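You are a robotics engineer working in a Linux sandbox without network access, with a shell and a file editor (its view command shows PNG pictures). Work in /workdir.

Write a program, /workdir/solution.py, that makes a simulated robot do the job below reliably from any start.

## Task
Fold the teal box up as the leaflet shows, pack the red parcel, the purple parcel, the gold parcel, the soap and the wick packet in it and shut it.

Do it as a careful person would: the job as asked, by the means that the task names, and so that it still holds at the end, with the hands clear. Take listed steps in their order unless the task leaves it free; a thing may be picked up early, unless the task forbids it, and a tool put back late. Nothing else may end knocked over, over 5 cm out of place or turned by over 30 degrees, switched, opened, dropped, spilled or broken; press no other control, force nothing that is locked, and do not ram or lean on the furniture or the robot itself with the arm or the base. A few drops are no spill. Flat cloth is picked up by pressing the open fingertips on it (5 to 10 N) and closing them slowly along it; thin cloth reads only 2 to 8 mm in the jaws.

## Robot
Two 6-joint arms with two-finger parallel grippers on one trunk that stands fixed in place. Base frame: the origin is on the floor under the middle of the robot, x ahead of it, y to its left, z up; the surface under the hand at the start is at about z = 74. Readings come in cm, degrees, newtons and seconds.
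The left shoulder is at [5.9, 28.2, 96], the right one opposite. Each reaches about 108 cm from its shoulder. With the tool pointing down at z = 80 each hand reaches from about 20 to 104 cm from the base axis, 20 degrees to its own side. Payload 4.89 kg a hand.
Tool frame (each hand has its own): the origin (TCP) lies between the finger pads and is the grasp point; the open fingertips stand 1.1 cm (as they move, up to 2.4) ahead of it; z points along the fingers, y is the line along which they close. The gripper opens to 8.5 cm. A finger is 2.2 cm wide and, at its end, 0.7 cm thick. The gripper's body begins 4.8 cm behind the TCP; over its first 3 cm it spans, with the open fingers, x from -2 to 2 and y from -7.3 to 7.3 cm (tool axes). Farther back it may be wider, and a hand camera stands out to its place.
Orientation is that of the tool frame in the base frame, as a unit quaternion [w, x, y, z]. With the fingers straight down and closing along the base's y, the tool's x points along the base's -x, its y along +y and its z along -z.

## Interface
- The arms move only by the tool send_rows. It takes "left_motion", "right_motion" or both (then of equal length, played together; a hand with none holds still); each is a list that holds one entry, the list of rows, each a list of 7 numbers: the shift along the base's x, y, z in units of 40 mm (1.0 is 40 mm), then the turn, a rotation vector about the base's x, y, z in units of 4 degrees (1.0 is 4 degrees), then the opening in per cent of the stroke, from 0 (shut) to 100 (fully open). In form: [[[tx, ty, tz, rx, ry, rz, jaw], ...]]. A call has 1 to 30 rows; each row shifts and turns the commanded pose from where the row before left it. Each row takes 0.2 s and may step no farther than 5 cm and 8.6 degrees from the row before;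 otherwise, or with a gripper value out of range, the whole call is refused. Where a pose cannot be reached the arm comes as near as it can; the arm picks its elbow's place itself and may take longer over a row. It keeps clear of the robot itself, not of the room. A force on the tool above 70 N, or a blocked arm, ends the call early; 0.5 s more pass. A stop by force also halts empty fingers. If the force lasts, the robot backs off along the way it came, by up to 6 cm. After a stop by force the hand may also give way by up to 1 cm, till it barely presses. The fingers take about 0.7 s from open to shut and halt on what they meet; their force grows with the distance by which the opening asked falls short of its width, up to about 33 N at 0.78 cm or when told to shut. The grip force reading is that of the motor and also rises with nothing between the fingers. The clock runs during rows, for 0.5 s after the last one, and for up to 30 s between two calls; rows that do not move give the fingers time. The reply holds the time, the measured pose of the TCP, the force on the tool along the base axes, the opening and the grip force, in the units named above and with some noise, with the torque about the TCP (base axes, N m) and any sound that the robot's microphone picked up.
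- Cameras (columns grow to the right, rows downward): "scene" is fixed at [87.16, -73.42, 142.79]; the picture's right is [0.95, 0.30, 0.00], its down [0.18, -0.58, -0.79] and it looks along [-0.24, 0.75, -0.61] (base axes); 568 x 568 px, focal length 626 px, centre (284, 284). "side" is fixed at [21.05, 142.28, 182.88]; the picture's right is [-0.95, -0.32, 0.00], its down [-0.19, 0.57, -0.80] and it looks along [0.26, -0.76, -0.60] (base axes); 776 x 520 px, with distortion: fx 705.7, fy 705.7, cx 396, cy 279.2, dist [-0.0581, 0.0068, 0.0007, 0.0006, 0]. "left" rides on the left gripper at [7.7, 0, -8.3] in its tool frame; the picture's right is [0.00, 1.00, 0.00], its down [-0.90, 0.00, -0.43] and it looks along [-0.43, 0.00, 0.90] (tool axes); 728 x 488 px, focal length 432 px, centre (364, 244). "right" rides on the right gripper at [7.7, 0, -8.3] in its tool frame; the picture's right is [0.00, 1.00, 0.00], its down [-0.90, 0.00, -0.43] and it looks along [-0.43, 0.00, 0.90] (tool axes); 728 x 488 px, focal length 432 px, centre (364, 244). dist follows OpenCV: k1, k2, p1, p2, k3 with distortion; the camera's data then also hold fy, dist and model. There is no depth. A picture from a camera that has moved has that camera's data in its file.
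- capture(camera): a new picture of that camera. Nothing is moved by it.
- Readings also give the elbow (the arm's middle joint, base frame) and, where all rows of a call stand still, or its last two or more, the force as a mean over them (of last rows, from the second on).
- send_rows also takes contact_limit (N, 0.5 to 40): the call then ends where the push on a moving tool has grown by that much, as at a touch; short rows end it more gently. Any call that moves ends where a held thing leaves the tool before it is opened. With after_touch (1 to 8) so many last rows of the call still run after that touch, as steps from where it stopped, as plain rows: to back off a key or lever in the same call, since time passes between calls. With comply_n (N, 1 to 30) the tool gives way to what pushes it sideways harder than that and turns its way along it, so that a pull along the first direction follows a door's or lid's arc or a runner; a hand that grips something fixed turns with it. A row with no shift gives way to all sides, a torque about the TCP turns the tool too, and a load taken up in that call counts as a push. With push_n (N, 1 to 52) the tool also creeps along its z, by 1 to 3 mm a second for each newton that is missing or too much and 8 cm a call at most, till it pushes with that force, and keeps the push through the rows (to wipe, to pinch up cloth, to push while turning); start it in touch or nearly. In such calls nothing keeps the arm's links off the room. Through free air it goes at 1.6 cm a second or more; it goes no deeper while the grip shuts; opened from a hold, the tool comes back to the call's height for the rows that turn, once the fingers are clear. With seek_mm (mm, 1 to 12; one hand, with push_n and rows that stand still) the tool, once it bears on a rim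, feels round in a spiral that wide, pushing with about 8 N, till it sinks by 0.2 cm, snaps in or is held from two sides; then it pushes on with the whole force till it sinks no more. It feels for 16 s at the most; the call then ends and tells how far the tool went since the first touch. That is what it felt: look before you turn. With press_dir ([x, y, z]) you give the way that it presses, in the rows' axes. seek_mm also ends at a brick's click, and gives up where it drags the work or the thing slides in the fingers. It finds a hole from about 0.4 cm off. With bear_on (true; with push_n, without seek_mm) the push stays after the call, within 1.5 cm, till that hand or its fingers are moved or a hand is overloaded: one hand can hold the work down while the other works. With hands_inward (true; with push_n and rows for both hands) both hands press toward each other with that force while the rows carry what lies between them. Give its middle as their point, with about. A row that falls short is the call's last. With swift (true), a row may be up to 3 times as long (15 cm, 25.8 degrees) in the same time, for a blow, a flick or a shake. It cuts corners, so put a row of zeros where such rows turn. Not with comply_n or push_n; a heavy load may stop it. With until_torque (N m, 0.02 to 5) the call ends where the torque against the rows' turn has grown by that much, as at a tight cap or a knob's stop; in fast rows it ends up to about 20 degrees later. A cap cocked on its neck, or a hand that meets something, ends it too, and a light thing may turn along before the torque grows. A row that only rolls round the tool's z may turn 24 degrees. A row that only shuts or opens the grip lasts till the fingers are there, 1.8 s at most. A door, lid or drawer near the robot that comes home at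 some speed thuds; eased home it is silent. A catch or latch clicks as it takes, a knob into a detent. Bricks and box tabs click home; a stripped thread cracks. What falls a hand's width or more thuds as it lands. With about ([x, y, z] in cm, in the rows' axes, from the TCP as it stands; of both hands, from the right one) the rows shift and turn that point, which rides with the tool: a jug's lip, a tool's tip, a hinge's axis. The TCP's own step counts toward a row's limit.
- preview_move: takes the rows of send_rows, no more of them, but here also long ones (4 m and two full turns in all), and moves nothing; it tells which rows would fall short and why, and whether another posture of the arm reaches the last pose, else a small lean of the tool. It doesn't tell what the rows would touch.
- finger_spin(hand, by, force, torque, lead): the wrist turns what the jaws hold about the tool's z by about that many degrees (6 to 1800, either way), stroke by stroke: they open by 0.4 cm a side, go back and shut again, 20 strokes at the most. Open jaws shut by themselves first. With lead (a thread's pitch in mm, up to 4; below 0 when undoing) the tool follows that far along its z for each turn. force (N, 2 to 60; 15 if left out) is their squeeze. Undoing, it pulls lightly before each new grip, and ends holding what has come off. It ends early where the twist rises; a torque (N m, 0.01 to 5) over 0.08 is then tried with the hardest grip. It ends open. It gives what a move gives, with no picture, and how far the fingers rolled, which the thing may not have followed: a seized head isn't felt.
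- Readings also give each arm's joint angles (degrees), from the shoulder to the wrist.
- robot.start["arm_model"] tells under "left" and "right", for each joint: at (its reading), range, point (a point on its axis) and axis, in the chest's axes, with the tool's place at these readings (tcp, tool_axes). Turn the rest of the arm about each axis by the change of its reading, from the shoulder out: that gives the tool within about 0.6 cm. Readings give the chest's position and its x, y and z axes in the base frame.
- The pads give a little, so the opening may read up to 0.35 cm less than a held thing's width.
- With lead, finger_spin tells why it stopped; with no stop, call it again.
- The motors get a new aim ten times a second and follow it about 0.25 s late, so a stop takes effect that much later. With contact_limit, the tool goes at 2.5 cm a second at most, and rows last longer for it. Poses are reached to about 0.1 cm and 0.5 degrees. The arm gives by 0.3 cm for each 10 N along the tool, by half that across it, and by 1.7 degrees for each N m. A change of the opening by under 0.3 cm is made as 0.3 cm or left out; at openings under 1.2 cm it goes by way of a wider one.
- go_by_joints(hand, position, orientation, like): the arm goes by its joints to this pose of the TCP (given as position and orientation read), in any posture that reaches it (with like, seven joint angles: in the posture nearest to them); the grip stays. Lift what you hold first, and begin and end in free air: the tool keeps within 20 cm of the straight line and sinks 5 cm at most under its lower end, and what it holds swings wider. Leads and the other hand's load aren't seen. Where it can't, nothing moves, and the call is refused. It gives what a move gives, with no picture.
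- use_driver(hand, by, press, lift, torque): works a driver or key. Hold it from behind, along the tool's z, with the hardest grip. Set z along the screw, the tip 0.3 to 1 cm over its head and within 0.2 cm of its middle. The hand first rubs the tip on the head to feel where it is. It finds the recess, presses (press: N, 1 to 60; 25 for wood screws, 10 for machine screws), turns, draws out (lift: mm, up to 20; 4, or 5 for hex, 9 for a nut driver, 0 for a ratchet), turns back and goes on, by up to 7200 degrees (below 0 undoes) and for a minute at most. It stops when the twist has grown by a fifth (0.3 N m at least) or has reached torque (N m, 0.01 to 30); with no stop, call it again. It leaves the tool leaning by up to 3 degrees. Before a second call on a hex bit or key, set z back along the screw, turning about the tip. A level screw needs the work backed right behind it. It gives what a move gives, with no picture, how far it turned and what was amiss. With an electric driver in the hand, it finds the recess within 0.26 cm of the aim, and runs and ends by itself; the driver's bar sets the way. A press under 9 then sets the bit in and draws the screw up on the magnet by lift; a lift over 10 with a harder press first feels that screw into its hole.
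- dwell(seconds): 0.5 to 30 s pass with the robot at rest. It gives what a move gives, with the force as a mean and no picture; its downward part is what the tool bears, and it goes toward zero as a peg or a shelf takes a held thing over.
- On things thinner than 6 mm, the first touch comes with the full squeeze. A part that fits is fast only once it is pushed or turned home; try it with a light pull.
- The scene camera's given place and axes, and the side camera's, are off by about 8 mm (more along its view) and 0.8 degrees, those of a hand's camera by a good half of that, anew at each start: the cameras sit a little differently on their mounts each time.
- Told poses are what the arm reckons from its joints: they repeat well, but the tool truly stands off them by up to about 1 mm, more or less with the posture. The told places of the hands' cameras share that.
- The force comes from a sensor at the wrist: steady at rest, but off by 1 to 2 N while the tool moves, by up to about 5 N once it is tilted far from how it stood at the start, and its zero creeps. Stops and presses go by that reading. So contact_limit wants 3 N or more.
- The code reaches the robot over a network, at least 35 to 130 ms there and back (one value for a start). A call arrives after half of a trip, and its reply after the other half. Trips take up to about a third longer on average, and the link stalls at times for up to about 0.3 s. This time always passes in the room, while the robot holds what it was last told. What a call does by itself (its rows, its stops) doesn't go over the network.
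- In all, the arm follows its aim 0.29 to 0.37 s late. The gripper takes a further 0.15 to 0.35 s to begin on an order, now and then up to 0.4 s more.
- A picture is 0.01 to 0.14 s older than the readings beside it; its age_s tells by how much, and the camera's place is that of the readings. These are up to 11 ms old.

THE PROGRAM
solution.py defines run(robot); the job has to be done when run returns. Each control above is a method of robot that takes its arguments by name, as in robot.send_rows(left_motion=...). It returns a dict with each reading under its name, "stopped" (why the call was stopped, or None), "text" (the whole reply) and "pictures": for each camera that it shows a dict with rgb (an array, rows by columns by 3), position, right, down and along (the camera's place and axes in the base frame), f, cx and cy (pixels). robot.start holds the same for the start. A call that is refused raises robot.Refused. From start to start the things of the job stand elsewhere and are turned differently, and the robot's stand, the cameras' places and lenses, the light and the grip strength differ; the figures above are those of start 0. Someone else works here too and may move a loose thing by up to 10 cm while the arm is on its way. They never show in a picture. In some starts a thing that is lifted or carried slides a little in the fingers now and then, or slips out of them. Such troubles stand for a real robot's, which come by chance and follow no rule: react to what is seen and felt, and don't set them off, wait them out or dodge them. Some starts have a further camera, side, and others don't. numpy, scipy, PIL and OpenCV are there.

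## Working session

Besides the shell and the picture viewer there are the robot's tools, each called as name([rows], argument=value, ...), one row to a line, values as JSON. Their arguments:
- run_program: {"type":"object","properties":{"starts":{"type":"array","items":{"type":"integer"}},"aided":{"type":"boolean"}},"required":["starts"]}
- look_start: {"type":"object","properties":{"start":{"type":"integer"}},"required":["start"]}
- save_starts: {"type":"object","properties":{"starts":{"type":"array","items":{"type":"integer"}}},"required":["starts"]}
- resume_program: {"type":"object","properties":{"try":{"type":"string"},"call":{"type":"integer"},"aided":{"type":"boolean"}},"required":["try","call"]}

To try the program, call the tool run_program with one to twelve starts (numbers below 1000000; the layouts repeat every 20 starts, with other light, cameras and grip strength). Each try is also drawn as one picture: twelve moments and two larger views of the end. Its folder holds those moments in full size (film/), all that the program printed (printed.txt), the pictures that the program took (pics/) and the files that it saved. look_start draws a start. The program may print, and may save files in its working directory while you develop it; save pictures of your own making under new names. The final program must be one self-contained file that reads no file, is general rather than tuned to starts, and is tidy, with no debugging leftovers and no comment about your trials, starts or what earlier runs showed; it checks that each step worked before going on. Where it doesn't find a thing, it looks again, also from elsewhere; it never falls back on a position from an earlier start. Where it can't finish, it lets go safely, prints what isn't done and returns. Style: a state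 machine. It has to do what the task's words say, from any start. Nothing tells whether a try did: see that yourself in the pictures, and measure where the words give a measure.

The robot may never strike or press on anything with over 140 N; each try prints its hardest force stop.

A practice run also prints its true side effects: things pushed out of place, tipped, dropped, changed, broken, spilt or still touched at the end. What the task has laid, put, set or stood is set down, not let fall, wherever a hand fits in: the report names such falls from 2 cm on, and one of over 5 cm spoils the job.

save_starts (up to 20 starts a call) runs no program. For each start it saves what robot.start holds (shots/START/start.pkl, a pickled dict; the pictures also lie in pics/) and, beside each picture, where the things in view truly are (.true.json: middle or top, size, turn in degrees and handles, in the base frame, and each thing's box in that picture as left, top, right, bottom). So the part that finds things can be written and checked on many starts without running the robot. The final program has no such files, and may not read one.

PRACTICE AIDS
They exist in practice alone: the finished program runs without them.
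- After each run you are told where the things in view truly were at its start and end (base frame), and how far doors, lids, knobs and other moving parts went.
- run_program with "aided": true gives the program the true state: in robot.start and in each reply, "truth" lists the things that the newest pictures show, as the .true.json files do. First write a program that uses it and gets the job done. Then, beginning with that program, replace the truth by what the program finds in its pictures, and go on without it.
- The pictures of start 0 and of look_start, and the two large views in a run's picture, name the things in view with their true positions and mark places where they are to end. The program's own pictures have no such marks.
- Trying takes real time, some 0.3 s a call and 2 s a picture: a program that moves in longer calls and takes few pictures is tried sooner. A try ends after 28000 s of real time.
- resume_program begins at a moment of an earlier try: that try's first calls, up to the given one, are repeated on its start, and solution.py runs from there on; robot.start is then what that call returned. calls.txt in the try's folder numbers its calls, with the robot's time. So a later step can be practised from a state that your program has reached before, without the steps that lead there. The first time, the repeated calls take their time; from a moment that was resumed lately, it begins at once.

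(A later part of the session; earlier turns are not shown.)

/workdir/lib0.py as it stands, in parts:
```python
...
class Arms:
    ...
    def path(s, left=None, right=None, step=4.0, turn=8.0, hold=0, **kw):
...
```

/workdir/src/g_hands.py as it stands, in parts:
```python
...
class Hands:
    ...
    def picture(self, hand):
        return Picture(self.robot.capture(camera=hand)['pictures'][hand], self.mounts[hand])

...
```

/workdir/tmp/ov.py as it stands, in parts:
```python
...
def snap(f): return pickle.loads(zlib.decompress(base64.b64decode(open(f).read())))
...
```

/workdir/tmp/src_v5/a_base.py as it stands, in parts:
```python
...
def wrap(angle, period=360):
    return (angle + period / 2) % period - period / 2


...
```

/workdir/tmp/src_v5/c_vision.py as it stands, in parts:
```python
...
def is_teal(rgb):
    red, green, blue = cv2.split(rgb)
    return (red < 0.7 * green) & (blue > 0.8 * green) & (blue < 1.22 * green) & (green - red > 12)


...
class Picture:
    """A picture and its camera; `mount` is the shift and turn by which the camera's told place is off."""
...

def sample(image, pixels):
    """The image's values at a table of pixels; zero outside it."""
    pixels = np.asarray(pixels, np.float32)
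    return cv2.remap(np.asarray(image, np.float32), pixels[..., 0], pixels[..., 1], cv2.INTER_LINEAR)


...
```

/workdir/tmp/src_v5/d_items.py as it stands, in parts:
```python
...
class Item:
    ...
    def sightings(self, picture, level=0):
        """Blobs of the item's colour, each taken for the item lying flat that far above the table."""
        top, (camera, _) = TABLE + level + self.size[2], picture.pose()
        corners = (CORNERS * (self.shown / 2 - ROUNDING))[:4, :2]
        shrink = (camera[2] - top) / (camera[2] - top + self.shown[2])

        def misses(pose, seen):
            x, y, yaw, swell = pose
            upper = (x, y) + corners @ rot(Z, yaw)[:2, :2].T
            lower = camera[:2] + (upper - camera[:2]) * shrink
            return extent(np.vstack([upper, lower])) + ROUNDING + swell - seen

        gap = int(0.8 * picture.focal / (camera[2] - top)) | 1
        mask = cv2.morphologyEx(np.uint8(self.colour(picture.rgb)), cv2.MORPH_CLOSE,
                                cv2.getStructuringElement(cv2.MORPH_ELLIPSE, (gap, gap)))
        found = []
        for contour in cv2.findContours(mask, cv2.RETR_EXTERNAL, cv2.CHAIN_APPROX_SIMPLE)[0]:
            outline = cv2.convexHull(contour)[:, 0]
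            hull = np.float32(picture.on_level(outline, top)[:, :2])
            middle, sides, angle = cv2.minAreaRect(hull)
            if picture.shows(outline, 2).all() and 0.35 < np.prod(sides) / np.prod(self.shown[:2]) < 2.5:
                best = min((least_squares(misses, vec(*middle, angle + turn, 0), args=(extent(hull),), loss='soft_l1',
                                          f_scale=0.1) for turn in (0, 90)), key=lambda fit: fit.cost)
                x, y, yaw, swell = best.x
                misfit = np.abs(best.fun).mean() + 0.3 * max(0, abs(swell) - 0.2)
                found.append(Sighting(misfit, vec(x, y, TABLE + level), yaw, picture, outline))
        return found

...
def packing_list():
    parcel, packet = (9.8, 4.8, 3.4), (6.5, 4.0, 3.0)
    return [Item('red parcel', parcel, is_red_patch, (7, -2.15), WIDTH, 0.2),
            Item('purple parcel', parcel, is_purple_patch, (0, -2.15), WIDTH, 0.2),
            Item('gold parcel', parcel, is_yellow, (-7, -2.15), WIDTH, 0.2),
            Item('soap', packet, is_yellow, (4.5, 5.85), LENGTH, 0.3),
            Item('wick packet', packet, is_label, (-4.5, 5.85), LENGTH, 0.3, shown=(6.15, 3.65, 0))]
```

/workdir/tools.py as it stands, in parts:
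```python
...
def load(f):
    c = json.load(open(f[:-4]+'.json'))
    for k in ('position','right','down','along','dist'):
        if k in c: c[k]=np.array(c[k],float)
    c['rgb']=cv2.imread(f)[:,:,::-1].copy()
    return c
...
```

```bash
cd /workdir && sed -i 's/(blue > 0.8 \* green) & (blue < 1.22/(blue > 0.8 * green - 7) \& (blue < 1.22/' src/c_vision.py && grep -n "0.8 \* green" src/c_vision.py
cat > tmp/x1.py <<'E'
def is_teal(rgb):
    red, green, blue = cv2.split(rgb)
    return (red < 0.7 * green) & (blue > 0.75 * green - 7) & (blue < 1.25 * green) & (green - red > 10)
E
for g in "1.08 0.88 1.1" "0.93 1.1 0.7" "1 1 0.5"; do echo "== $g"; python3 tmp/regbox.py $g; echo new; X=tmp/x1.py python3 tmp/regbox.py $g; done
python3 tmp/reg_build.py; python3 tmp/reg.py 01234
```

```text
7:    return (red < 0.7 * green) & (blue > 0.8 * green - 7) & (blue < 1.22 * green) & (green - red > 12)
== 1.08 0.88 1.1
check_lid 36 [0.45 0.65 0.97 0.99] 065_start154/pics/346_right.png
check_packing 36 [0.84 0.89 0.99 1.  ] 064_start151/pics/187_right.png
fold_front_ears 49 [0.85 0.9  0.99 0.99] 065_start154/pics/057_right.png
raise_front_wall 37 [0.83 0.93 0.95 0.96] 065_start145/pics/085_right.png
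seat_front_wall 49 [0.93 0.96 0.99 0.99] 065_start154/pics/102_right.png
new
check_lid 36 [0.47 0.78 0.98 0.99] 060_start119/pics/348_right.png
check_packing 36 [0.84 0.95 0.99 1.  ] 064_start151/pics/187_right.png
fold_front_ears 49 [0.86 0.9  0.99 0.99] 065_start145/pics/066_right.png
raise_front_wall 37 [0.83 0.94 0.95 0.96] 065_start145/pics/085_right.png
seat_front_wall 49 [0.96 0.98 0.99 0.99] 063_start127/pics/112_right.png
== 0.93 1.1 0.7
check_lid 36 [0.46 0.68 0.93 0.95] 060_start119/pics/348_right.png
check_packing 36 [0.83 0.92 0.99 0.99] 060_start107/pics/194_right.png
fold_front_ears 49 [0.38 0.86 0.98 0.99] 071_start160/pics/066_right.png
raise_front_wall 37 [0.47 0.87 0.95 0.96] 071_start160/pics/085_right.png
seat_front_wall 49 [0.73 0.96 0.99 0.99] 071_start160/pics/111_right.png
new
check_lid 36 [0.44 0.73 0.95 0.96] 060_start119/pics/348_right.png
check_packing 36 [0.84 0.89 0.99 1.  ] 060_start107/pics/194_right.png
fold_front_ears 49 [0.78 0.86 0.98 0.99] 071_start160/pics/066_right.png
raise_front_wall 37 [0.5  0.87 0.96 0.96] 071_start160/pics/085_right.png
seat_front_wall 49 [0.82 0.97 0.99 0.99] 071_start160/pics/111_right.png
== 1 1 0.5
check_lid 36 [0.54 0.63 0.73 0.85] 064_start151/pics/353_right.png
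check_packing 36 [0.59 0.77 0.9  0.95] 064_start151/pics/187_right.png
fold_front_ears 49 [0.85 0.89 0.98 0.99] 065_start154/pics/057_right.png
raise_front_wall 37 [0.83 0.91 0.95 0.95] 065_start145/pics/085_right.png
seat_front_wall 49 [0.62 0.78 0.89 0.95] 064_start151/pics/112_right.png
new
check_lid 36 [0.52 0.67 0.89 0.93] 060_start119/pics/348_right.png
check_packing 36 [0.78 0.88 0.99 0.99] 064_start151/pics/187_right.png
fold_front_ears 49 [0.85 0.9  0.99 0.99] 065_start154/pics/057_right.png
raise_front_wall 37 [0.83 0.93 0.95 0.96] 065_start145/pics/085_right.png
seat_front_wall 49 [0.78 0.87 0.98 0.99] 064_start151/pics/112_right.png
1015
red  | survey n57 miss0 p90 0.08 wrong0 bad9.00 | far n49 miss1 p90 0.05 wrong1 bad0.04 | near n49 miss1 p90 0.06 wrong1 bad0.05 | slot n49 miss0 p90 0.06 wrong0 bad9.00
purp | survey n57 miss0 p90 0.10 wrong0 bad0.89 | far n47 miss2 p90 0.05 wrong2 bad0.07 | near n47 miss2 p90 0.09 wrong2 bad0.09 | slot n47 miss0 p90 0.06 wrong0 bad9.00
gold | survey n57 miss0 p90 0.06 wrong0 bad0.67 | far n48 miss0 p90 0.05 wrong0 bad9.00 | near n48 miss0 p90 0.06 wrong0 bad9.00 | slot n48 miss0 p90 0.07 wrong0 bad9.00
soap | survey n57 miss0 p90 0.03 wrong0 bad0.25 | far n51 miss2 p90 0.05 wrong2 bad0.03 | near n51 miss2 p90 0.04 wrong2 bad0.03 | slot n51 miss0 p90 0.08 wrong0 bad9.00
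wick | survey n57 miss1 p90 0.10 wrong0 bad0.44 | far n48 miss0 p90 0.11 wrong0 bad9.00 | near n48 miss0 p90 0.05 wrong0 bad9.00 | slot n49 miss0 p90 0.14 wrong0 bad9.00
```

```bash
cd /workdir && python3 - <<'E'
p='src/c_vision.py'
s=open(p).read()
s=s.replace("(blue > 0.8 * green - 7) & (blue < 1.22 * green) & (green - red > 12)","(blue > 0.75 * green - 7) & (blue < 1.25 * green) & (green - red > 10)")
old='''def sample(image, pixels):'''
new='''def joined(mask, gap):
    """The mask with its gaps closed; specks beside a much larger part are left out of it."""
    _, parts, stats, _ = cv2.connectedComponentsWithStats(np.uint8(mask))
    areas = np.float32(stats[parts, cv2.CC_STAT_AREA] * (parts > 0))
    kept = areas > 0.02 * cv2.dilate(areas, np.ones((2 * gap + 1, 2 * gap + 1), np.uint8))
    return cv2.morphologyEx(np.uint8(kept), cv2.MORPH_CLOSE, cv2.getStructuringElement(cv2.MORPH_ELLIPSE, (gap, gap)))


def sample(image, pixels):'''
s=s.replace(old,new)
open(p,'w').write(s)
p='src/d_items.py'
s=open(p).read()
old=s[s.index("        gap = int(0.8"):s.index("        found = []")]
s=s.replace(old,"        mask = joined(self.colour(picture.rgb), int(0.8 * picture.focal / (camera[2] - top)) | 1)\n")
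open(p,'w').write(s)
E
awk 'length>120 {print FILENAME": "FNR}' src/*.py; python3 tmp/reg.py 01234
cat > tmp/x.py <<'E'
import sys; sys.path.insert(0,'/workdir/tmp')
from ov import *
R='runs/076_start167/'
d=snap(R+'snap_260.txt')
it=packing_list()[4]
for n in ('308','311'):
    p=Picture(load(R+f'pics/{n}_left.png'),d['mounts']['left']); print([(round(s.misfit,2),s.place,round(wrap(s.yaw,180))) for s in it.sightings(p)])
E
python3 tmp/x.py
```

```text
red  | survey n57 miss0 p90 0.08 wrong0 bad9.00 | far n49 miss1 p90 0.05 wrong1 bad0.04 | near n49 miss1 p90 0.07 wrong1 bad0.05 | slot n49 miss0 p90 0.06 wrong0 bad9.00
purp | survey n57 miss0 p90 0.10 wrong0 bad0.89 | far n47 miss2 p90 0.06 wrong2 bad0.07 | near n47 miss2 p90 0.10 wrong2 bad0.09 | slot n47 miss0 p90 0.06 wrong0 bad9.00
gold | survey n57 miss0 p90 0.07 wrong0 bad0.67 | far n48 miss0 p90 0.05 wrong0 bad9.00 | near n48 miss0 p90 0.06 wrong0 bad9.00 | slot n48 miss0 p90 0.07 wrong0 bad9.00
soap | survey n57 miss0 p90 0.03 wrong0 bad0.25 | far n51 miss2 p90 0.05 wrong2 bad0.03 | near n51 miss2 p90 0.04 wrong2 bad0.03 | slot n51 miss0 p90 0.08 wrong0 bad9.00
wick | survey n57 miss5 p90 0.18 wrong0 bad0.44 | far n48 miss0 p90 0.03 wrong0 bad9.00 | near n48 miss0 p90 0.03 wrong0 bad9.00 | slot n49 miss0 p90 0.12 wrong0 bad9.00
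[(np.float64(0.03), array([71.43, 16.54, 74.  ]), 32)]
[(np.float64(0.03), array([71.44, 16.46, 74.  ]), 33)]
```

```bash
cd /workdir && python3 - <<'E'
p='src/c_vision.py'
s=open(p).read()
old="    kept = areas > 0.02 * cv2.dilate(areas, np.ones((2 * gap + 1, 2 * gap + 1), np.uint8))\n"
new="    largest = cv2.dilate(areas, np.ones((2 * gap + 1, 2 * gap + 1), np.uint8))\n    kept = areas > np.maximum(0, 0.03 * largest - 15)\n"
assert old in s
s=s.replace(old,new)
open(p,'w').write(s)
E
python3 tmp/reg.py 01234; python3 tmp/x.py; echo "MAX_FAIL=4" > tmp/opts.py; ./build.sh dev
```

```text
red  | survey n57 miss0 p90 0.08 wrong0 bad9.00 | far n49 miss1 p90 0.05 wrong1 bad0.04 | near n49 miss1 p90 0.07 wrong1 bad0.05 | slot n49 miss0 p90 0.06 wrong0 bad9.00
purp | survey n57 miss0 p90 0.10 wrong0 bad0.89 | far n47 miss2 p90 0.06 wrong2 bad0.07 | near n47 miss2 p90 0.10 wrong2 bad0.09 | slot n47 miss0 p90 0.06 wrong0 bad9.00
gold | survey n57 miss0 p90 0.07 wrong0 bad0.67 | far n48 miss0 p90 0.05 wrong0 bad9.00 | near n48 miss0 p90 0.06 wrong0 bad9.00 | slot n48 miss0 p90 0.07 wrong0 bad9.00
soap | survey n57 miss0 p90 0.03 wrong0 bad0.25 | far n51 miss2 p90 0.05 wrong2 bad0.03 | near n51 miss2 p90 0.04 wrong2 bad0.03 | slot n51 miss0 p90 0.08 wrong0 bad9.00
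wick | survey n57 miss1 p90 0.10 wrong0 bad0.44 | far n48 miss0 p90 0.03 wrong0 bad9.00 | near n48 miss0 p90 0.03 wrong0 bad9.00 | slot n49 miss0 p90 0.12 wrong0 bad9.00
[(np.float64(0.03), array([71.43, 16.54, 74.  ]), 32)]
[(np.float64(0.03), array([71.44, 16.46, 74.  ]), 33)]
1634 solution.py
```

run_program(starts=[187,163,165,168,170,171,172,174], aided=true)

```text
start 187: the program ran to its end; ended at 921 s after 342 calls; force stops 1, the hardest at 70 N; side effects: none; picture: runs/077_start187/film.png
truly, at the start (base frame, cm): teal box middle [58.5, -14.7, 74.1], turned 19.0 degrees; red parcel middle [71.7, -40.2, 75.7], turned -59.0 degrees; teal box inside top [58.5, -14.5, 74.3], turned 19.0 degrees; purple parcel middle [45.8, -44.7, 75.7], turned 35.0 degrees; gold parcel middle [42.8, 33.1, 75.7], turned 163.0 degrees; soap middle [62.1, -52.1, 75.5], turned -76.0 degrees; wick packet middle [71.6, 16.5, 75.5], turned 32.0 degrees; teal box right back ear middle [68.2, 2.0, 74.1], turned to 0.0 degrees (shut 90.0, open 0.0); teal box right lid wing middle [63.2, 13.5, 74.1], turned to 0.0 degrees (shut 90.0, open 0.0); teal box back wall middle [54.4, -2.7, 74.1], turned to -0.0 degrees (shut 90.0, open 0.0); teal box lid middle [50.4, 8.7, 74.1], turned to 0.0 degrees (shut 90.0, open 0.0); teal box right side middle [72.4, -9.9, 74.1], turned to 0.0 degrees (shut 90.0, open 0.0); leaflet middle [89.2, -5.9, 87.3], turned -83.0 degrees; teal box inner wall middle [64.5, -31.8, 74.1], turned to 0.0 degrees (shut 90.0, open 0.0); teal box wall top middle [63.6, -29.2, 74.1], turned to -0.0 degrees (shut 90.0, open 0.0); teal box front wall middle [62.7, -26.6, 74.1], turned to -0.0 degrees (shut 90.0, open 0.0)
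truly, at the end (base frame, cm): teal box middle [59.7, -14.0, 74.1], turned 16.0 degrees; red parcel middle [66.9, -13.9, 76.0], turned -74.0 degrees; teal box inside top [59.6, -13.9, 74.3], turned 16.0 degrees; purple parcel middle [60.2, -16.2, 76.0], turned 105.0 degrees; gold parcel middle [53.3, -17.9, 76.0], turned 105.0 degrees; soap middle [62.3, -7.1, 75.8], turned -164.0 degrees; wick packet middle [53.6, -9.5, 75.8], turned 16.0 degrees; teal box wall top middle [62.4, -23.5, 79.1], turned to 85.5 degrees (shut 90.0, open 0.0); teal box left front ear middle [53.5, -26.0, 76.6], turned to 89.6 degrees (shut 90.0, open 0.0); teal box front wall middle [62.5, -23.8, 76.6], turned to 89.4 degrees (shut 90.0, open 0.0); teal box inner wall middle [62.3, -23.1, 76.7], turned to 93.7 degrees (shut 90.0, open 0.0); teal box lid flap middle [62.1, -22.4, 76.4], turned to 102.5 degrees (shut 90.0, open 0.0); teal box right front ear middle [71.3, -20.9, 76.6], turned to 89.6 degrees (shut 90.0, open 0.0); teal box lid middle [59.5, -13.6, 78.7], turned to 91.2 degrees (shut 90.0, open 0.0); teal box left lid wing middle [48.3, -17.1, 76.8], turned to 87.8 degrees (shut 90.0, open 0.0); teal box left side middle [48.0, -17.4, 76.6], turned to 89.6 degrees (shut 90.0, open 0.0)
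truly, parts that move: teal box right back ear turns from 90 (shut) to 0 (open) degrees: 0 at the start, -27.9 to 163.1 on the way, 96.5 at the end; teal box right lid wing turns from 90 (shut) to 0 (open) degrees: 0 at the start, 0 to 172 on the way, 101.6 at the end; teal box back wall turns from 90 (shut) to 0 (open) degrees: -0 at the start, -1 to 90.7 on the way, 90.7 at the end; teal box lid turns from 90 (shut) to 0 (open) degrees: 0 at the start, 0 to 91.2 on the way, 91.2 at the end; teal box right side turns from 90 (shut) to 0 (open) degrees: 0 at the start, 0 to 146.2 on the way, 89.6 at the end; teal box inner wall turns from 90 (shut) to 0 (open) degrees: 0 at the start, 0 to 108 on the way, 93.7 at the end; teal box wall top turns from 90 (shut) to 0 (open) degrees: -0 at the start, -0 to 98.4 on the way, 85.5 at the end; teal box front wall turns from 90 (shut) to 0 (open) degrees: -0 at the start, -0 to 90.5 on the way, 89.4 at the end
<su0><fosi9>  drag left [-0.29  2.22  0.  ]
[1 1][87 91]<fofrea49>  ear 88  ear 90<rafrwa63>[1]F 8.8 <roinwa74><sefrwa85>[90]    #89 ['heard: click, click']
<fobaea90>  drag right [1.27 0.62 0.  ]
  ear 98  ear 98<rabawa118>[0][34]<laliop134>[0]<pa142>g 7.8<pa161>g 7.9<pa178>g 7.3<pa195>g 16.8<pa212>g 6.6<folied229>[ 1 -1 -2][101  47 111]<brliup270>[0]    #287 stopped in row 9 (right hand): the force on the tool passed its limit at 70 N (the readings are from after the stop); the commanded pose is now the measured one
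!! #287 stopped in row 9 (right hand): the force on the tool passed its limit at 70 N (the readings are from after the stop); the commanded pose is now the measured one
    flap=103 lid=2 top=85 inner=94
<brliup290>[8][38]<swli311>[92 25]<tuwi320>z-1z-1z2z2<prli330><chli333>[90 90][90 90]END t921 nwing=88 flap=102 lid=91 top=86 inner=94

start 163: the program ran to its end; ended at 847 s after 314 calls; force stops 0; side effects: none; picture: runs/077_start163/film.png
truly, at the start (base frame, cm): teal box middle [65.2, -18.8, 74.1], turned -3.0 degrees; red parcel middle [53.9, -52.8, 75.7], turned 68.0 degrees; teal box inside top [65.2, -18.6, 74.3], turned -3.0 degrees; purple parcel middle [66.2, -48.6, 75.7], turned 27.0 degrees; gold parcel middle [54.7, 26.3, 75.7], turned 5.0 degrees; soap middle [89.0, -38.0, 75.5], turned -102.0 degrees; wick packet middle [69.1, 32.1, 75.5], turned 55.0 degrees; teal box lid middle [66.5, 5.9, 74.1], turned to 0.0 degrees (shut 90.0, open 0.0); teal box lid flap middle [67.2, 17.6, 74.1], turned to 0.0 degrees (shut 90.0, open 0.0); teal box left lid wing middle [52.9, 7.0, 74.1], turned to 0.0 degrees (shut 90.0, open 0.0); teal box left front ear middle [50.0, -30.7, 74.1], turned to 0.0 degrees (shut 90.0, open 0.0); teal box back wall middle [65.9, -6.2, 74.1], turned to -0.0 degrees (shut 90.0, open 0.0); teal box right lid wing middle [80.2, 5.5, 74.1], turned to 0.0 degrees (shut 90.0, open 0.0); teal box inner wall middle [64.3, -36.9, 74.1], turned to 0.0 degrees (shut 90.0, open 0.0); teal box wall top middle [64.4, -34.2, 74.1], turned to -0.0 degrees (shut 90.0, open 0.0); teal box left back ear middle [51.3, -5.4, 74.1], turned to 0.0 degrees (shut 90.0, open 0.0)
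truly, at the end (base frame, cm): teal box middle [63.9, -18.5, 74.1], turned -4.0 degrees; red parcel middle [70.7, -21.1, 76.0], turned 86.0 degrees; teal box inside top [63.9, -18.4, 74.3], turned -4.0 degrees; purple parcel middle [63.6, -20.7, 76.0], turned 86.0 degrees; gold parcel middle [56.7, -20.2, 76.0], turned 86.0 degrees; soap middle [68.7, -12.8, 75.8], turned 176.0 degrees; wick packet middle [59.8, -12.2, 75.8], turned -4.0 degrees; teal box wall top middle [63.3, -28.4, 79.1], turned to 84.2 degrees (shut 90.0, open 0.0); teal box left front ear middle [54.0, -27.7, 76.6], turned to 89.6 degrees (shut 90.0, open 0.0); teal box front wall middle [63.2, -28.7, 76.6], turned to 89.4 degrees (shut 90.0, open 0.0); teal box inner wall middle [63.3, -28.0, 76.7], turned to 95.0 degrees (shut 90.0, open 0.0); teal box lid flap middle [63.3, -27.2, 76.4], turned to 102.6 degrees (shut 90.0, open 0.0); teal box right front ear middle [72.5, -29.0, 76.6], turned to 89.6 degrees (shut 90.0, open 0.0); teal box lid middle [63.9, -18.1, 78.7], turned to 91.4 degrees (shut 90.0, open 0.0); teal box left side middle [51.8, -17.7, 76.6], turned to 89.6 degrees (shut 90.0, open 0.0); teal box left lid wing middle [52.2, -17.6, 76.7], turned to 87.8 degrees (shut 90.0, open 0.0)
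truly, parts that move: teal box lid turns from 90 (shut) to 0 (open) degrees: 0 at the start, -2.7 to 91.4 on the way, 91.4 at the end; teal box lid flap turns from 90 (shut) to 0 (open) degrees: 0 at the start, 0 to 172 on the way, 102.6 at the end; teal box left lid wing turns from 90 (shut) to 0 (open) degrees: 0 at the start, 0 to 96.3 on the way, 87.8 at the end; teal box left front ear turns from 90 (shut) to 0 (open) degrees: 0 at the start, -46.4 to 151 on the way, 89.6 at the end; teal box back wall turns from 90 (shut) to 0 (open) degrees: -0 at the start, -0.6 to 90.7 on the way, 90.7 at the end; teal box right lid wing turns from 90 (shut) to 0 (open) degrees: 0 at the start, 0 to 170.7 on the way, 100.8 at the end; teal box inner wall turns from 90 (shut) to 0 (open) degrees: 0 at the start, 0 to 108.2 on the way, 95 at the end; teal box wall top turns from 90 (shut) to 0 (open) degrees: -0 at the start, -0 to 97.9 on the way, 84.2 at the end
<su0><fosi9>  drag left [-2.1   1.89  0.  ]
[1 1][87 91]<fofrea49>  ear 88  ear 90<rafrwa63>[1]F 8.6 <roinwa74><sefrwa85>[90]    #89 ['heard: click, click']
<fobaea90>  ear 98  ear 98<rabawa111>[0][31]<laliop126>[0]<pa134>g 7.1<pa152>g 6.6<pa169>g 7.2<pa186>g 18.2<pa203>g 5.3<folied220>[ 1  0 -1][101  46 122]<brliup261>[0][36]<swli283>[91 26]<tuwi292>z3z2z1z2<prli302><chli305>[90 90][90 90]END t847 nwing=88 flap=103 lid=91 top=84 inner=95

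start 165: the program ran to its end; ended at 945 s after 352 calls; force stops 0; side effects: none; picture: runs/077_start165/film.png
truly, at the start (base frame, cm): teal box middle [71.8, -16.0, 74.1], turned -17.0 degrees; red parcel middle [94.2, -35.3, 75.7], turned 129.0 degrees; teal box inside top [71.8, -15.8, 74.3], turned -17.0 degrees; purple parcel middle [68.1, -43.4, 75.7], turned 116.0 degrees; gold parcel middle [60.4, 33.7, 75.7], turned -146.0 degrees; soap middle [57.0, -52.3, 75.5], turned 128.0 degrees; wick packet middle [87.2, 32.4, 75.5], turned -157.0 degrees; teal box left back ear middle [61.4, 0.2, 74.1], turned to 0.0 degrees (shut 90.0, open 0.0); teal box left lid wing middle [65.9, 11.9, 74.1], turned to 0.0 degrees (shut 90.0, open 0.0); teal box inner wall middle [66.6, -33.4, 74.1], turned to 0.0 degrees (shut 90.0, open 0.0); teal box wall top middle [67.4, -30.8, 74.1], turned to -0.0 degrees (shut 90.0, open 0.0); teal box front wall middle [68.2, -28.1, 74.1], turned to -0.0 degrees (shut 90.0, open 0.0); teal box left side middle [57.8, -11.8, 74.1], turned to 0.0 degrees (shut 90.0, open 0.0); teal box left front ear middle [54.2, -24.0, 74.1], turned to 0.0 degrees (shut 90.0, open 0.0); teal box lid middle [78.8, 7.7, 74.1], turned to 0.0 degrees (shut 90.0, open 0.0); teal box back wall middle [75.4, -3.9, 74.1], turned to -0.0 degrees (shut 90.0, open 0.0)
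truly, at the end (base frame, cm): teal box middle [61.0, -11.8, 74.1], turned -23.0 degrees; red parcel middle [66.6, -16.4, 76.0], turned 67.0 degrees; teal box inside top [61.0, -11.6, 74.3], turned -23.0 degrees; purple parcel middle [60.1, -13.7, 76.0], turned 67.0 degrees; gold parcel middle [53.5, -11.1, 76.0], turned -113.0 degrees; soap middle [67.3, -8.1, 75.8], turned 157.0 degrees; wick packet middle [59.1, -4.5, 75.8], turned 157.0 degrees; teal box wall top middle [57.1, -20.9, 79.1], turned to 83.0 degrees (shut 90.0, open 0.0); teal box left front ear middle [48.6, -17.2, 76.6], turned to 89.6 degrees (shut 90.0, open 0.0); teal box front wall middle [57.0, -21.2, 76.6], turned to 89.5 degrees (shut 90.0, open 0.0); teal box inner wall middle [57.3, -20.5, 76.7], turned to 96.0 degrees (shut 90.0, open 0.0); teal box lid flap middle [57.6, -19.8, 76.5], turned to 102.5 degrees (shut 90.0, open 0.0); teal box right front ear middle [65.6, -24.5, 76.6], turned to 89.6 degrees (shut 90.0, open 0.0); teal box lid middle [61.1, -11.4, 78.8], turned to 91.0 degrees (shut 90.0, open 0.0); teal box left lid wing middle [50.2, -7.0, 76.8], turned to 87.8 degrees (shut 90.0, open 0.0); teal box left side middle [49.8, -7.0, 76.6], turned to 89.5 degrees (shut 90.0, open 0.0)
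truly, parts that move: teal box left back ear turns from 90 (shut) to 0 (open) degrees: 0 at the start, -43.2 to 164.7 on the way, 97 at the end; teal box left lid wing turns from 90 (shut) to 0 (open) degrees: 0 at the start, -0.1 to 98.9 on the way, 87.8 at the end; teal box inner wall turns from 90 (shut) to 0 (open) degrees: 0 at the start, 0 to 107.5 on the way, 96 at the end; teal box wall top turns from 90 (shut) to 0 (open) degrees: -0 at the start, -0 to 98.4 on the way, 83 at the end; teal box front wall turns from 90 (shut) to 0 (open) degrees: -0 at the start, -0 to 90.5 on the way, 89.5 at the end; teal box left side turns from 90 (shut) to 0 (open) degrees: 0 at the start, 0 to 150.3 on the way, 89.5 at the end; teal box left front ear turns from 90 (shut) to 0 (open) degrees: 0 at the start, -43.2 to 150.6 on the way, 89.6 at the end; teal box lid turns from 90 (shut) to 0 (open) degrees: 0 at the start, -2.7 to 91 on the way, 91 at the end
<su0><fosi9>  drag left [-10.05   2.22   0.  ]
[1 3][87 90]<fofrea49>  ear 88  ear 90<rafrwa63>[1]F 10.1 <roinwa74><sefrwa85>[91]    #89 ['heard: click, click']
<fobaea90>  ear 98  ear 98<rabawa111>[0][31]<laliop126>[0]<pa134>g 7.4<pa152>g 6.9<pa169>!! #178 the gold parcel is not in the fingers
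    top=83 fbear=96 nbear=97
<seri184>  lie n4 [-14.   33.8   2.4] tilt 2 [-0.02  0.02  1.  ] err[ 0.24 -0.09 -0.42] t0
<pa193>g 6.0<pa210><pa216><pa222>g 17.7<pa239>g 5.3<folied256>[ 0  1 -2][ 94  56 110]<brliup298>[1][37]<swli321>[91 25]<tuwi330>z-0z0z2z3<prli340><chli343>[90 90][94 90]END t945 nwing=88 flap=102 lid=91 top=83 inner=96

start 168: the program ran to its end; ended at 839 s after 308 calls; force stops 0; side effects: none; picture: runs/077_start168/film.png
truly, at the start (base frame, cm): teal box middle [68.1, -6.8, 74.1], turned 9.0 degrees; red parcel middle [58.8, -43.1, 75.7], turned 25.0 degrees; teal box inside top [68.1, -6.6, 74.3], turned 9.0 degrees; purple parcel middle [77.7, -46.6, 75.7], turned 28.0 degrees; gold parcel middle [62.3, 40.9, 75.7], turned -58.0 degrees; soap middle [88.9, -39.7, 75.5], turned 145.0 degrees; wick packet middle [88.4, 46.4, 75.5], turned 68.0 degrees; teal box lid flap middle [62.6, 29.2, 74.1], turned to 0.0 degrees (shut 90.0, open 0.0); teal box lid middle [64.3, 17.7, 74.1], turned to 0.0 degrees (shut 90.0, open 0.0); teal box right lid wing middle [77.8, 20.1, 74.1], turned to 0.0 degrees (shut 90.0, open 0.0); teal box left lid wing middle [50.8, 15.9, 74.1], turned to 0.0 degrees (shut 90.0, open 0.0); teal box back wall middle [66.2, 5.7, 74.1], turned to -0.0 degrees (shut 90.0, open 0.0); teal box left front ear middle [55.6, -21.6, 74.1], turned to 0.0 degrees (shut 90.0, open 0.0); teal box right back ear middle [80.6, 7.9, 74.1], turned to 0.0 degrees (shut 90.0, open 0.0); teal box inner wall middle [70.9, -24.7, 74.1], turned to 0.0 degrees (shut 90.0, open 0.0); teal box wall top middle [70.5, -22.0, 74.1], turned to -0.0 degrees (shut 90.0, open 0.0)
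truly, at the end (base frame, cm): teal box middle [69.0, -8.2, 74.1], turned 7.0 degrees; red parcel middle [76.2, -9.4, 76.0], turned 97.0 degrees; teal box inside top [69.0, -8.0, 74.3], turned 7.0 degrees; purple parcel middle [69.2, -10.4, 76.0], turned 97.0 degrees; gold parcel middle [62.2, -11.2, 76.0], turned -83.0 degrees; soap middle [72.8, -1.9, 75.8], turned -173.0 degrees; wick packet middle [63.8, -2.7, 75.8], turned 7.0 degrees; teal box wall top middle [70.2, -17.9, 79.1], turned to 83.3 degrees (shut 90.0, open 0.0); teal box left front ear middle [61.0, -19.1, 76.6], turned to 89.6 degrees (shut 90.0, open 0.0); teal box front wall middle [70.2, -18.3, 76.6], turned to 89.5 degrees (shut 90.0, open 0.0); teal box inner wall middle [70.1, -17.6, 76.7], turned to 95.8 degrees (shut 90.0, open 0.0); teal box lid flap middle [70.0, -16.8, 76.4], turned to 102.6 degrees (shut 90.0, open 0.0); teal box right front ear middle [79.3, -16.8, 76.6], turned to 89.6 degrees (shut 90.0, open 0.0); teal box lid middle [68.9, -7.7, 78.7], turned to 91.4 degrees (shut 90.0, open 0.0); teal box left side middle [56.9, -9.6, 76.6], turned to 89.6 degrees (shut 90.0, open 0.0); teal box left lid wing middle [57.3, -9.4, 76.8], turned to 87.8 degrees (shut 90.0, open 0.0)
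truly, parts that move: teal box lid flap turns from 90 (shut) to 0 (open) degrees: 0 at the start, 0 to 172 on the way, 102.6 at the end; teal box lid turns from 90 (shut) to 0 (open) degrees: 0 at the start, -2.7 to 91.4 on the way, 91.4 at the end; teal box right lid wing turns from 90 (shut) to 0 (open) degrees: 0 at the start, 0 to 170.1 on the way, 100.4 at the end; teal box left lid wing turns from 90 (shut) to 0 (open) degrees: 0 at the start, 0 to 102.8 on the way, 87.8 at the end; teal box back wall turns from 90 (shut) to 0 (open) degrees: -0 at the start, -0.7 to 90.7 on the way, 90.7 at the end; teal box left front ear turns from 90 (shut) to 0 (open) degrees: 0 at the start, -42.2 to 150 on the way, 89.6 at the end; teal box right back ear turns from 90 (shut) to 0 (open) degrees: 0 at the start, -27.9 to 163.9 on the way, 96.4 at the end; teal box inner wall turns from 90 (shut) to 0 (open) degrees: 0 at the start, 0 to 107 on the way, 95.8 at the end
<su0><fosi9>[1 1][87 90]<fofrea42>  ear 87  ear 89<rafrwa56>[1]F 11.2 <roinwa67><sefrwa78>[106]    #82 ['heard: click, click']
<fobaea83>  ear 98  ear 98<rabawa104>[0][31]<laliop119>[0]<pa127>g 6.0<pa145>g 5.8<pa162>g 7.3<pa179>g 5.5<pa196>g 6.2<folied213>[ 1  1 -2][102  43 116]<brliup254>[0][36]<swli277>[90 27]<tuwi286>z1z1z3z2<prli296><chli299>[90 90][90 90]END t839 nwing=88 flap=103 lid=91 top=83 inner=96

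start 170: the program ran to its end; ended at 861 s after 315 calls; force stops 0; side effects: none; picture: runs/077_start170/film.png
truly, at the start (base frame, cm): teal box middle [73.7, -3.0, 74.1], turned 16.0 degrees; red parcel middle [57.7, -40.6, 75.7], turned -128.0 degrees; teal box inside top [73.7, -2.9, 74.3], turned 16.0 degrees; purple parcel middle [82.1, -36.2, 75.7], turned 82.0 degrees; gold parcel middle [59.3, 46.1, 75.7], turned -11.0 degrees; soap middle [97.5, -24.3, 75.5], turned -169.0 degrees; wick packet middle [82.8, 48.4, 75.5], turned 136.0 degrees; teal box left lid wing middle [53.6, 17.2, 74.1], turned to 0.0 degrees (shut 90.0, open 0.0); teal box lid flap middle [63.6, 31.9, 74.1], turned to 0.0 degrees (shut 90.0, open 0.0); teal box lid middle [66.8, 20.7, 74.1], turned to 0.0 degrees (shut 90.0, open 0.0); teal box left front ear middle [63.3, -19.3, 74.1], turned to 0.0 degrees (shut 90.0, open 0.0); teal box left back ear middle [56.2, 5.0, 74.1], turned to 0.0 degrees (shut 90.0, open 0.0); teal box inner wall middle [78.8, -20.5, 74.1], turned to 0.0 degrees (shut 90.0, open 0.0); teal box wall top middle [78.0, -17.8, 74.1], turned to -0.0 degrees (shut 90.0, open 0.0); teal box back wall middle [70.2, 9.1, 74.1], turned to -0.0 degrees (shut 90.0, open 0.0); teal box front wall middle [77.3, -15.2, 74.1], turned to -0.0 degrees (shut 90.0, open 0.0)
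truly, at the end (base frame, cm): teal box middle [68.6, -8.2, 74.1], turned 13.0 degrees; red parcel middle [75.9, -8.6, 76.0], turned -77.0 degrees; teal box inside top [68.6, -8.0, 74.3], turned 13.0 degrees; purple parcel middle [69.2, -10.3, 76.0], turned 103.0 degrees; gold parcel middle [62.2, -11.8, 76.0], turned -77.0 degrees; soap middle [71.7, -1.4, 75.8], turned -167.0 degrees; wick packet middle [63.0, -3.6, 75.8], turned -167.0 degrees; teal box wall top middle [70.9, -17.8, 79.1], turned to 85.4 degrees (shut 90.0, open 0.0); teal box left front ear middle [61.9, -19.9, 76.6], turned to 89.6 degrees (shut 90.0, open 0.0); teal box front wall middle [71.0, -18.1, 76.6], turned to 89.4 degrees (shut 90.0, open 0.0); teal box inner wall middle [70.8, -17.4, 76.7], turned to 93.7 degrees (shut 90.0, open 0.0); teal box lid flap middle [70.6, -16.6, 76.4], turned to 102.7 degrees (shut 90.0, open 0.0); teal box right front ear middle [79.9, -15.6, 76.6], turned to 89.6 degrees (shut 90.0, open 0.0); teal box lid middle [68.5, -7.7, 78.7], turned to 91.2 degrees (shut 90.0, open 0.0); teal box left lid wing middle [57.1, -10.7, 76.8], turned to 87.8 degrees (shut 90.0, open 0.0); teal box left side middle [56.8, -10.9, 76.6], turned to 89.6 degrees (shut 90.0, open 0.0)
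truly, parts that move: teal box left lid wing turns from 90 (shut) to 0 (open) degrees: 0 at the start, 0 to 101.6 on the way, 87.8 at the end; teal box lid flap turns from 90 (shut) to 0 (open) degrees: 0 at the start, 0 to 172 on the way, 102.7 at the end; teal box lid turns from 90 (shut) to 0 (open) degrees: 0 at the start, -2.7 to 91.2 on the way, 91.2 at the end; teal box left front ear turns from 90 (shut) to 0 (open) degrees: 0 at the start, -36.7 to 149.8 on the way, 89.6 at the end; teal box left back ear turns from 90 (shut) to 0 (open) degrees: 0 at the start, -36.7 to 164.5 on the way, 96.9 at the end; teal box inner wall turns from 90 (shut) to 0 (open) degrees: 0 at the start, 0 to 105.8 on the way, 93.7 at the end; teal box wall top turns from 90 (shut) to 0 (open) degrees: -0 at the start, -0 to 98.3 on the way, 85.4 at the end; teal box back wall turns from 90 (shut) to 0 (open) degrees: -0 at the start, -1.6 to 90.7 on the way, 90.7 at the end
<su0><fosi9>  drag left [-6.6  -1.22  0.  ]
[0 0][88 90]<fofrea49>  ear 87  ear 88<rafrwa63>[0]F 11.7 <roinwa74><sefrwa85>[90]    #89 ['heard: click, click']
<fobaea90>  ear 98  ear 98<rabawa111>[0][31]<laliop126>[0]<pa134>g 6.2<pa152>g 7.1<pa169>g 5.7<pa186>g 18.4<pa203>g 5.6<folied220>[ 2 -1 -1][101  44 111]<brliup262>[0][36]<swli284>[90 28]<tuwi293>z-0z0z1z2<prli303><chli306>[95 90][94 90]END t861 nwing=88 flap=103 lid=91 top=85 inner=94

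start 171: the program ran to its end; ended at 865 s after 315 calls; force stops 0; side effects: none; picture: runs/077_start171/film.png
truly, at the start (base frame, cm): teal box middle [73.5, 5.8, 74.1], turned -15.0 degrees; red parcel middle [57.8, -21.2, 75.7], turned 82.0 degrees; teal box inside top [73.5, 6.0, 74.3], turned -15.0 degrees; purple parcel middle [71.1, -31.4, 75.7], turned 120.0 degrees; gold parcel middle [57.7, 45.6, 75.7], turned -87.0 degrees; soap middle [85.6, -20.1, 75.5], turned -134.0 degrees; wick packet middle [76.6, 54.4, 75.5], turned -119.0 degrees; teal box inner wall middle [68.8, -11.7, 74.1], turned to 0.0 degrees (shut 90.0, open 0.0); teal box wall top middle [69.5, -9.1, 74.1], turned to -0.0 degrees (shut 90.0, open 0.0); teal box left back ear middle [62.5, 21.7, 74.1], turned to 0.0 degrees (shut 90.0, open 0.0); teal box front wall middle [70.2, -6.4, 74.1], turned to -0.0 degrees (shut 90.0, open 0.0); teal box left side middle [59.3, 9.6, 74.1], turned to 0.0 degrees (shut 90.0, open 0.0); teal box left front ear middle [56.1, -2.8, 74.1], turned to 0.0 degrees (shut 90.0, open 0.0); teal box left lid wing middle [66.7, 33.5, 74.1], turned to 0.0 degrees (shut 90.0, open 0.0); teal box right front ear middle [84.3, -10.2, 74.1], turned to 0.0 degrees (shut 90.0, open 0.0); teal box back wall middle [76.7, 18.0, 74.1], turned to -0.0 degrees (shut 90.0, open 0.0)
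truly, at the end (base frame, cm): teal box middle [70.1, 3.2, 74.1], turned -16.0 degrees; red parcel middle [76.3, -0.6, 76.0], turned 74.0 degrees; teal box inside top [70.2, 3.4, 74.3], turned -16.0 degrees; purple parcel middle [69.5, 1.3, 76.0], turned 74.0 degrees; gold parcel middle [62.7, 2.9, 76.0], turned -106.0 degrees; soap middle [76.0, 7.7, 75.8], turned 164.0 degrees; wick packet middle [67.4, 10.0, 75.8], turned 164.0 degrees; teal box wall top middle [67.5, -6.2, 79.1], turned to 85.0 degrees (shut 90.0, open 0.0); teal box left front ear middle [58.6, -3.7, 76.6], turned to 89.6 degrees (shut 90.0, open 0.0); teal box front wall middle [67.4, -6.6, 76.6], turned to 89.4 degrees (shut 90.0, open 0.0); teal box inner wall middle [67.6, -5.9, 76.7], turned to 94.2 degrees (shut 90.0, open 0.0); teal box lid flap middle [67.8, -5.1, 76.5], turned to 102.5 degrees (shut 90.0, open 0.0); teal box right front ear middle [76.4, -8.8, 76.6], turned to 89.6 degrees (shut 90.0, open 0.0); teal box lid middle [70.3, 3.7, 78.7], turned to 91.1 degrees (shut 90.0, open 0.0); teal box left lid wing middle [58.9, 6.6, 76.8], turned to 87.8 degrees (shut 90.0, open 0.0); teal box left side middle [58.4, 6.5, 76.6], turned to 89.6 degrees (shut 90.0, open 0.0)
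truly, parts that move: teal box inner wall turns from 90 (shut) to 0 (open) degrees: 0 at the start, 0 to 108.7 on the way, 94.2 at the end; teal box wall top turns from 90 (shut) to 0 (open) degrees: -0 at the start, -0 to 98.3 on the way, 85 at the end; teal box left back ear turns from 90 (shut) to 0 (open) degrees: 0 at the start, -36.5 to 165.1 on the way, 97.3 at the end; teal box front wall turns from 90 (shut) to 0 (open) degrees: -0 at the start, -0 to 91.5 on the way, 89.4 at the end; teal box left side turns from 90 (shut) to 0 (open) degrees: 0 at the start, 0 to 148.7 on the way, 89.6 at the end; teal box left front ear turns from 90 (shut) to 0 (open) degrees: 0 at the start, -36.6 to 150.5 on the way, 89.6 at the end; teal box left lid wing turns from 90 (shut) to 0 (open) degrees: 0 at the start, 0 to 101.2 on the way, 87.8 at the end; teal box right front ear turns from 90 (shut) to 0 (open) degrees: 0 at the start, -27.9 to 148.9 on the way, 89.6 at the end
<su0><fosi9>  drag left [-3.62 -1.98  0.  ]
[1 1][87 89]<fofrea49>  ear 88  ear 88<rafrwa63>[1]F 12.2 <roinwa75><sefrwa85>[89]    #89 ['heard: click, click']
<fobaea90>  ear 96  ear 99<rabawa111>[0][31]<laliop127>[0]<pa135>g 10.8<pa154>g 11.6<pa171>g 6.9<pa188>g 16.4<pa205>g 7.6<folied222>[ 0  0 -2][101  45 117]<brliup262>[0][36]<swli284>[91 26]<tuwi293>z2z0z1z1z2<prli303><chli306>[100  90][94 90]END t865 nwing=88 flap=102 lid=91 top=85 inner=94

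start 172: the program ran to its end; ended at 879 s after 316 calls; force stops 0; side effects: none; picture: runs/077_start172/film.png
truly, at the start (base frame, cm): teal box middle [69.1, 0.7, 74.1], turned 5.0 degrees; red parcel middle [55.5, -41.0, 75.7], turned -162.0 degrees; teal box inside top [69.1, 0.8, 74.3], turned 5.0 degrees; purple parcel middle [78.3, -39.0, 75.7], turned 39.0 degrees; gold parcel middle [72.1, 55.5, 75.7], turned 20.0 degrees; soap middle [66.2, -27.3, 75.5], turned -39.0 degrees; wick packet middle [82.0, 44.7, 75.5], turned -23.0 degrees; teal box left front ear middle [55.8, -13.4, 74.1], turned to 0.0 degrees (shut 90.0, open 0.0); teal box left lid wing middle [53.2, 24.3, 74.1], turned to 0.0 degrees (shut 90.0, open 0.0); teal box lid middle [66.8, 25.3, 74.1], turned to 0.0 degrees (shut 90.0, open 0.0); teal box left side middle [54.5, -0.7, 74.1], turned to 0.0 degrees (shut 90.0, open 0.0); teal box inner wall middle [70.8, -17.4, 74.1], turned to 0.0 degrees (shut 90.0, open 0.0); teal box wall top middle [70.6, -14.7, 74.1], turned to -0.0 degrees (shut 90.0, open 0.0); teal box front wall middle [70.3, -11.9, 74.1], turned to -0.0 degrees (shut 90.0, open 0.0); teal box lid flap middle [65.7, 36.9, 74.1], turned to 0.0 degrees (shut 90.0, open 0.0); teal box left back ear middle [53.4, 11.8, 74.1], turned to 0.0 degrees (shut 90.0, open 0.0)
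truly, at the end (base frame, cm): teal box middle [67.3, -1.1, 74.1], turned 3.0 degrees; red parcel middle [74.4, -2.8, 76.0], turned -87.0 degrees; teal box inside top [67.3, -1.0, 74.3], turned 3.0 degrees; purple parcel middle [67.5, -3.4, 76.0], turned 93.0 degrees; gold parcel middle [60.5, -3.6, 76.0], turned 94.0 degrees; soap middle [71.5, 4.8, 75.8], turned 4.0 degrees; wick packet middle [62.6, 4.6, 75.8], turned 3.0 degrees; teal box wall top middle [67.9, -11.0, 79.1], turned to 88.9 degrees (shut 90.0, open 0.0); teal box left front ear middle [58.7, -11.5, 76.6], turned to 89.6 degrees (shut 90.0, open 0.0); teal box front wall middle [67.9, -11.3, 76.6], turned to 89.4 degrees (shut 90.0, open 0.0); teal box inner wall middle [67.9, -10.6, 76.7], turned to 90.3 degrees (shut 90.0, open 0.0); teal box lid flap middle [67.8, -9.8, 76.3], turned to 102.7 degrees (shut 90.0, open 0.0); teal box right front ear middle [77.1, -10.4, 76.6], turned to 89.6 degrees (shut 90.0, open 0.0); teal box lid middle [67.3, -0.7, 78.7], turned to 91.5 degrees (shut 90.0, open 0.0); teal box left side middle [55.2, -1.8, 76.6], turned to 89.7 degrees (shut 90.0, open 0.0); teal box left lid wing middle [55.6, -1.6, 76.7], turned to 87.8 degrees (shut 90.0, open 0.0)
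truly, parts that move: teal box left front ear turns from 90 (shut) to 0 (open) degrees: 0 at the start, -45.9 to 149.7 on the way, 89.6 at the end; teal box left lid wing turns from 90 (shut) to 0 (open) degrees: 0 at the start, 0 to 100.2 on the way, 87.8 at the end; teal box lid turns from 90 (shut) to 0 (open) degrees: 0 at the start, -2.7 to 91.5 on the way, 91.5 at the end; teal box left side turns from 90 (shut) to 0 (open) degrees: 0 at the start, 0 to 151 on the way, 89.7 at the end; teal box inner wall turns from 90 (shut) to 0 (open) degrees: 0 at the start, 0 to 107.4 on the way, 90.3 at the end; teal box wall top turns from 90 (shut) to 0 (open) degrees: -0 at the start, -0 to 98.4 on the way, 88.9 at the end; teal box front wall turns from 90 (shut) to 0 (open) degrees: -0 at the start, -0 to 90.7 on the way, 89.4 at the end; teal box lid flap turns from 90 (shut) to 0 (open) degrees: 0 at the start, 0 to 172 on the way, 102.7 at the end
<su0><fosi9>  drag left [-2.99  0.29  0.  ]
[2 1][87 91]<fofrea49>  ear 90  ear 88<rafrwa63>[1]F 9.7 <roinwa74><sefrwa85>[106]    #89 ['heard: click, click']
<fobaea90>  ear 98  ear 98<rabawa111>[0][32]<laliop128>[0]<pa136>g 11.1<pa154>g 8.7<pa171>g 11.0<pa188>g 16.6<pa205>g 9.9<folied222>[ 0 -1 -2][102  45 122]<brliup263>[0][36]<swli285>[89 28]<tuwi294>z1z0z1z2<prli304><chli307>[90 90][94 90]END t879 nwing=88 flap=103 lid=92

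start 174: the program ran to its end; ended at 851 s after 310 calls; force stops 0; side effects: none; picture: runs/077_start174/film.png
truly, at the start (base frame, cm): teal box middle [64.6, -12.9, 74.1], turned 9.0 degrees; red parcel middle [52.1, -44.9, 75.7], turned -174.0 degrees; teal box inside top [64.6, -12.7, 74.3], turned 9.0 degrees; purple parcel middle [64.1, -44.7, 75.7], turned 72.0 degrees; gold parcel middle [57.1, 40.6, 75.7], turned -111.0 degrees; soap middle [89.5, -38.7, 75.5], turned -51.0 degrees; wick packet middle [75.9, 31.4, 75.5], turned -142.0 degrees; teal box lid flap middle [58.8, 23.0, 74.1], turned to 0.0 degrees (shut 90.0, open 0.0); teal box lid middle [60.7, 11.5, 74.1], turned to 0.0 degrees (shut 90.0, open 0.0); teal box left front ear middle [52.3, -27.8, 74.1], turned to 0.0 degrees (shut 90.0, open 0.0); teal box inner wall middle [67.6, -30.8, 74.1], turned to 0.0 degrees (shut 90.0, open 0.0); teal box wall top middle [67.1, -28.1, 74.1], turned to -0.0 degrees (shut 90.0, open 0.0); teal box right lid wing middle [74.1, 14.0, 74.1], turned to 0.0 degrees (shut 90.0, open 0.0); teal box front wall middle [66.7, -25.3, 74.1], turned to -0.0 degrees (shut 90.0, open 0.0); teal box left lid wing middle [47.1, 9.7, 74.1], turned to 0.0 degrees (shut 90.0, open 0.0); teal box back wall middle [62.6, -0.4, 74.1], turned to -0.0 degrees (shut 90.0, open 0.0)
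truly, at the end (base frame, cm): teal box middle [65.5, -14.5, 74.1], turned 6.0 degrees; red parcel middle [72.7, -15.5, 76.0], turned 96.0 degrees; purple parcel middle [65.7, -16.9, 76.0], turned 96.0 degrees; gold parcel middle [58.8, -17.3, 76.0], turned -84.0 degrees; soap middle [69.4, -8.3, 75.8], turned 6.0 degrees; wick packet middle [60.5, -9.0, 75.8], turned -173.0 degrees; teal box wall top middle [66.6, -24.3, 79.1], turned to 83.2 degrees (shut 90.0, open 0.0); teal box left front ear middle [57.5, -25.3, 76.6], turned to 89.6 degrees (shut 90.0, open 0.0); teal box front wall middle [66.7, -24.6, 76.6], turned to 89.5 degrees (shut 90.0, open 0.0); teal box inner wall middle [66.6, -23.9, 76.7], turned to 95.9 degrees (shut 90.0, open 0.0); teal box lid flap middle [66.5, -23.1, 76.4], turned to 102.7 degrees (shut 90.0, open 0.0); teal box lid middle [65.5, -14.0, 78.7], turned to 91.3 degrees (shut 90.0, open 0.0); teal box left lid wing middle [53.8, -15.6, 76.8], turned to 87.8 degrees (shut 90.0, open 0.0); teal box left side middle [53.5, -15.8, 76.6], turned to 89.6 degrees (shut 90.0, open 0.0); teal box right lid wing middle [76.8, -13.0, 76.8], turned to 99.8 degrees (shut 90.0, open 0.0); teal box right side middle [77.6, -13.1, 76.6], turned to 89.6 degrees (shut 90.0, open 0.0)
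truly, parts that move: teal box lid flap turns from 90 (shut) to 0 (open) degrees: 0 at the start, 0 to 172 on the way, 102.7 at the end; teal box lid turns from 90 (shut) to 0 (open) degrees: 0 at the start, -2.7 to 91.3 on the way, 91.3 at the end; teal box left front ear turns from 90 (shut) to 0 (open) degrees: 0 at the start, -50.1 to 150.8 on the way, 89.6 at the end; teal box inner wall turns from 90 (shut) to 0 (open) degrees: 0 at the start, 0 to 108.2 on the way, 95.9 at the end; teal box wall top turns from 90 (shut) to 0 (open) degrees: -0 at the start, -0 to 98.5 on the way, 83.2 at the end; teal box right lid wing turns from 90 (shut) to 0 (open) degrees: 0 at the start, 0 to 169.1 on the way, 99.8 at the end; teal box front wall turns from 90 (shut) to 0 (open) degrees: -0 at the start, -0 to 91.1 on the way, 89.5 at the end; teal box left lid wing turns from 90 (shut) to 0 (open) degrees: 0 at the start, 0 to 100.8 on the way, 87.8 at the end
<su0><fosi9>[1 1][87 92]<fofrea42>  ear 88  ear 89<rafrwa56>[1]F 9.2 <roinwa68><sefrwa79>[116]    #83 ['heard: click, click']
<fobaea84>  ear 99  ear 98<rabawa105>[0][31]<laliop121>[0]<pa129>g 8.6<pa147>g 8.1<pa164>g 8.1<pa181>g 18.3<pa198>g 6.4<folied215>[ 0 -1 -2][100  45 104]<brliup256>[0][36]<swli279>[91 26]<tuwi288>z1z1z2z2z2<prli298><chli301>[90 90][90 90]END t851 fwing=100 nwing=88 flap=103 lid=91 top=83 inner=96
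```

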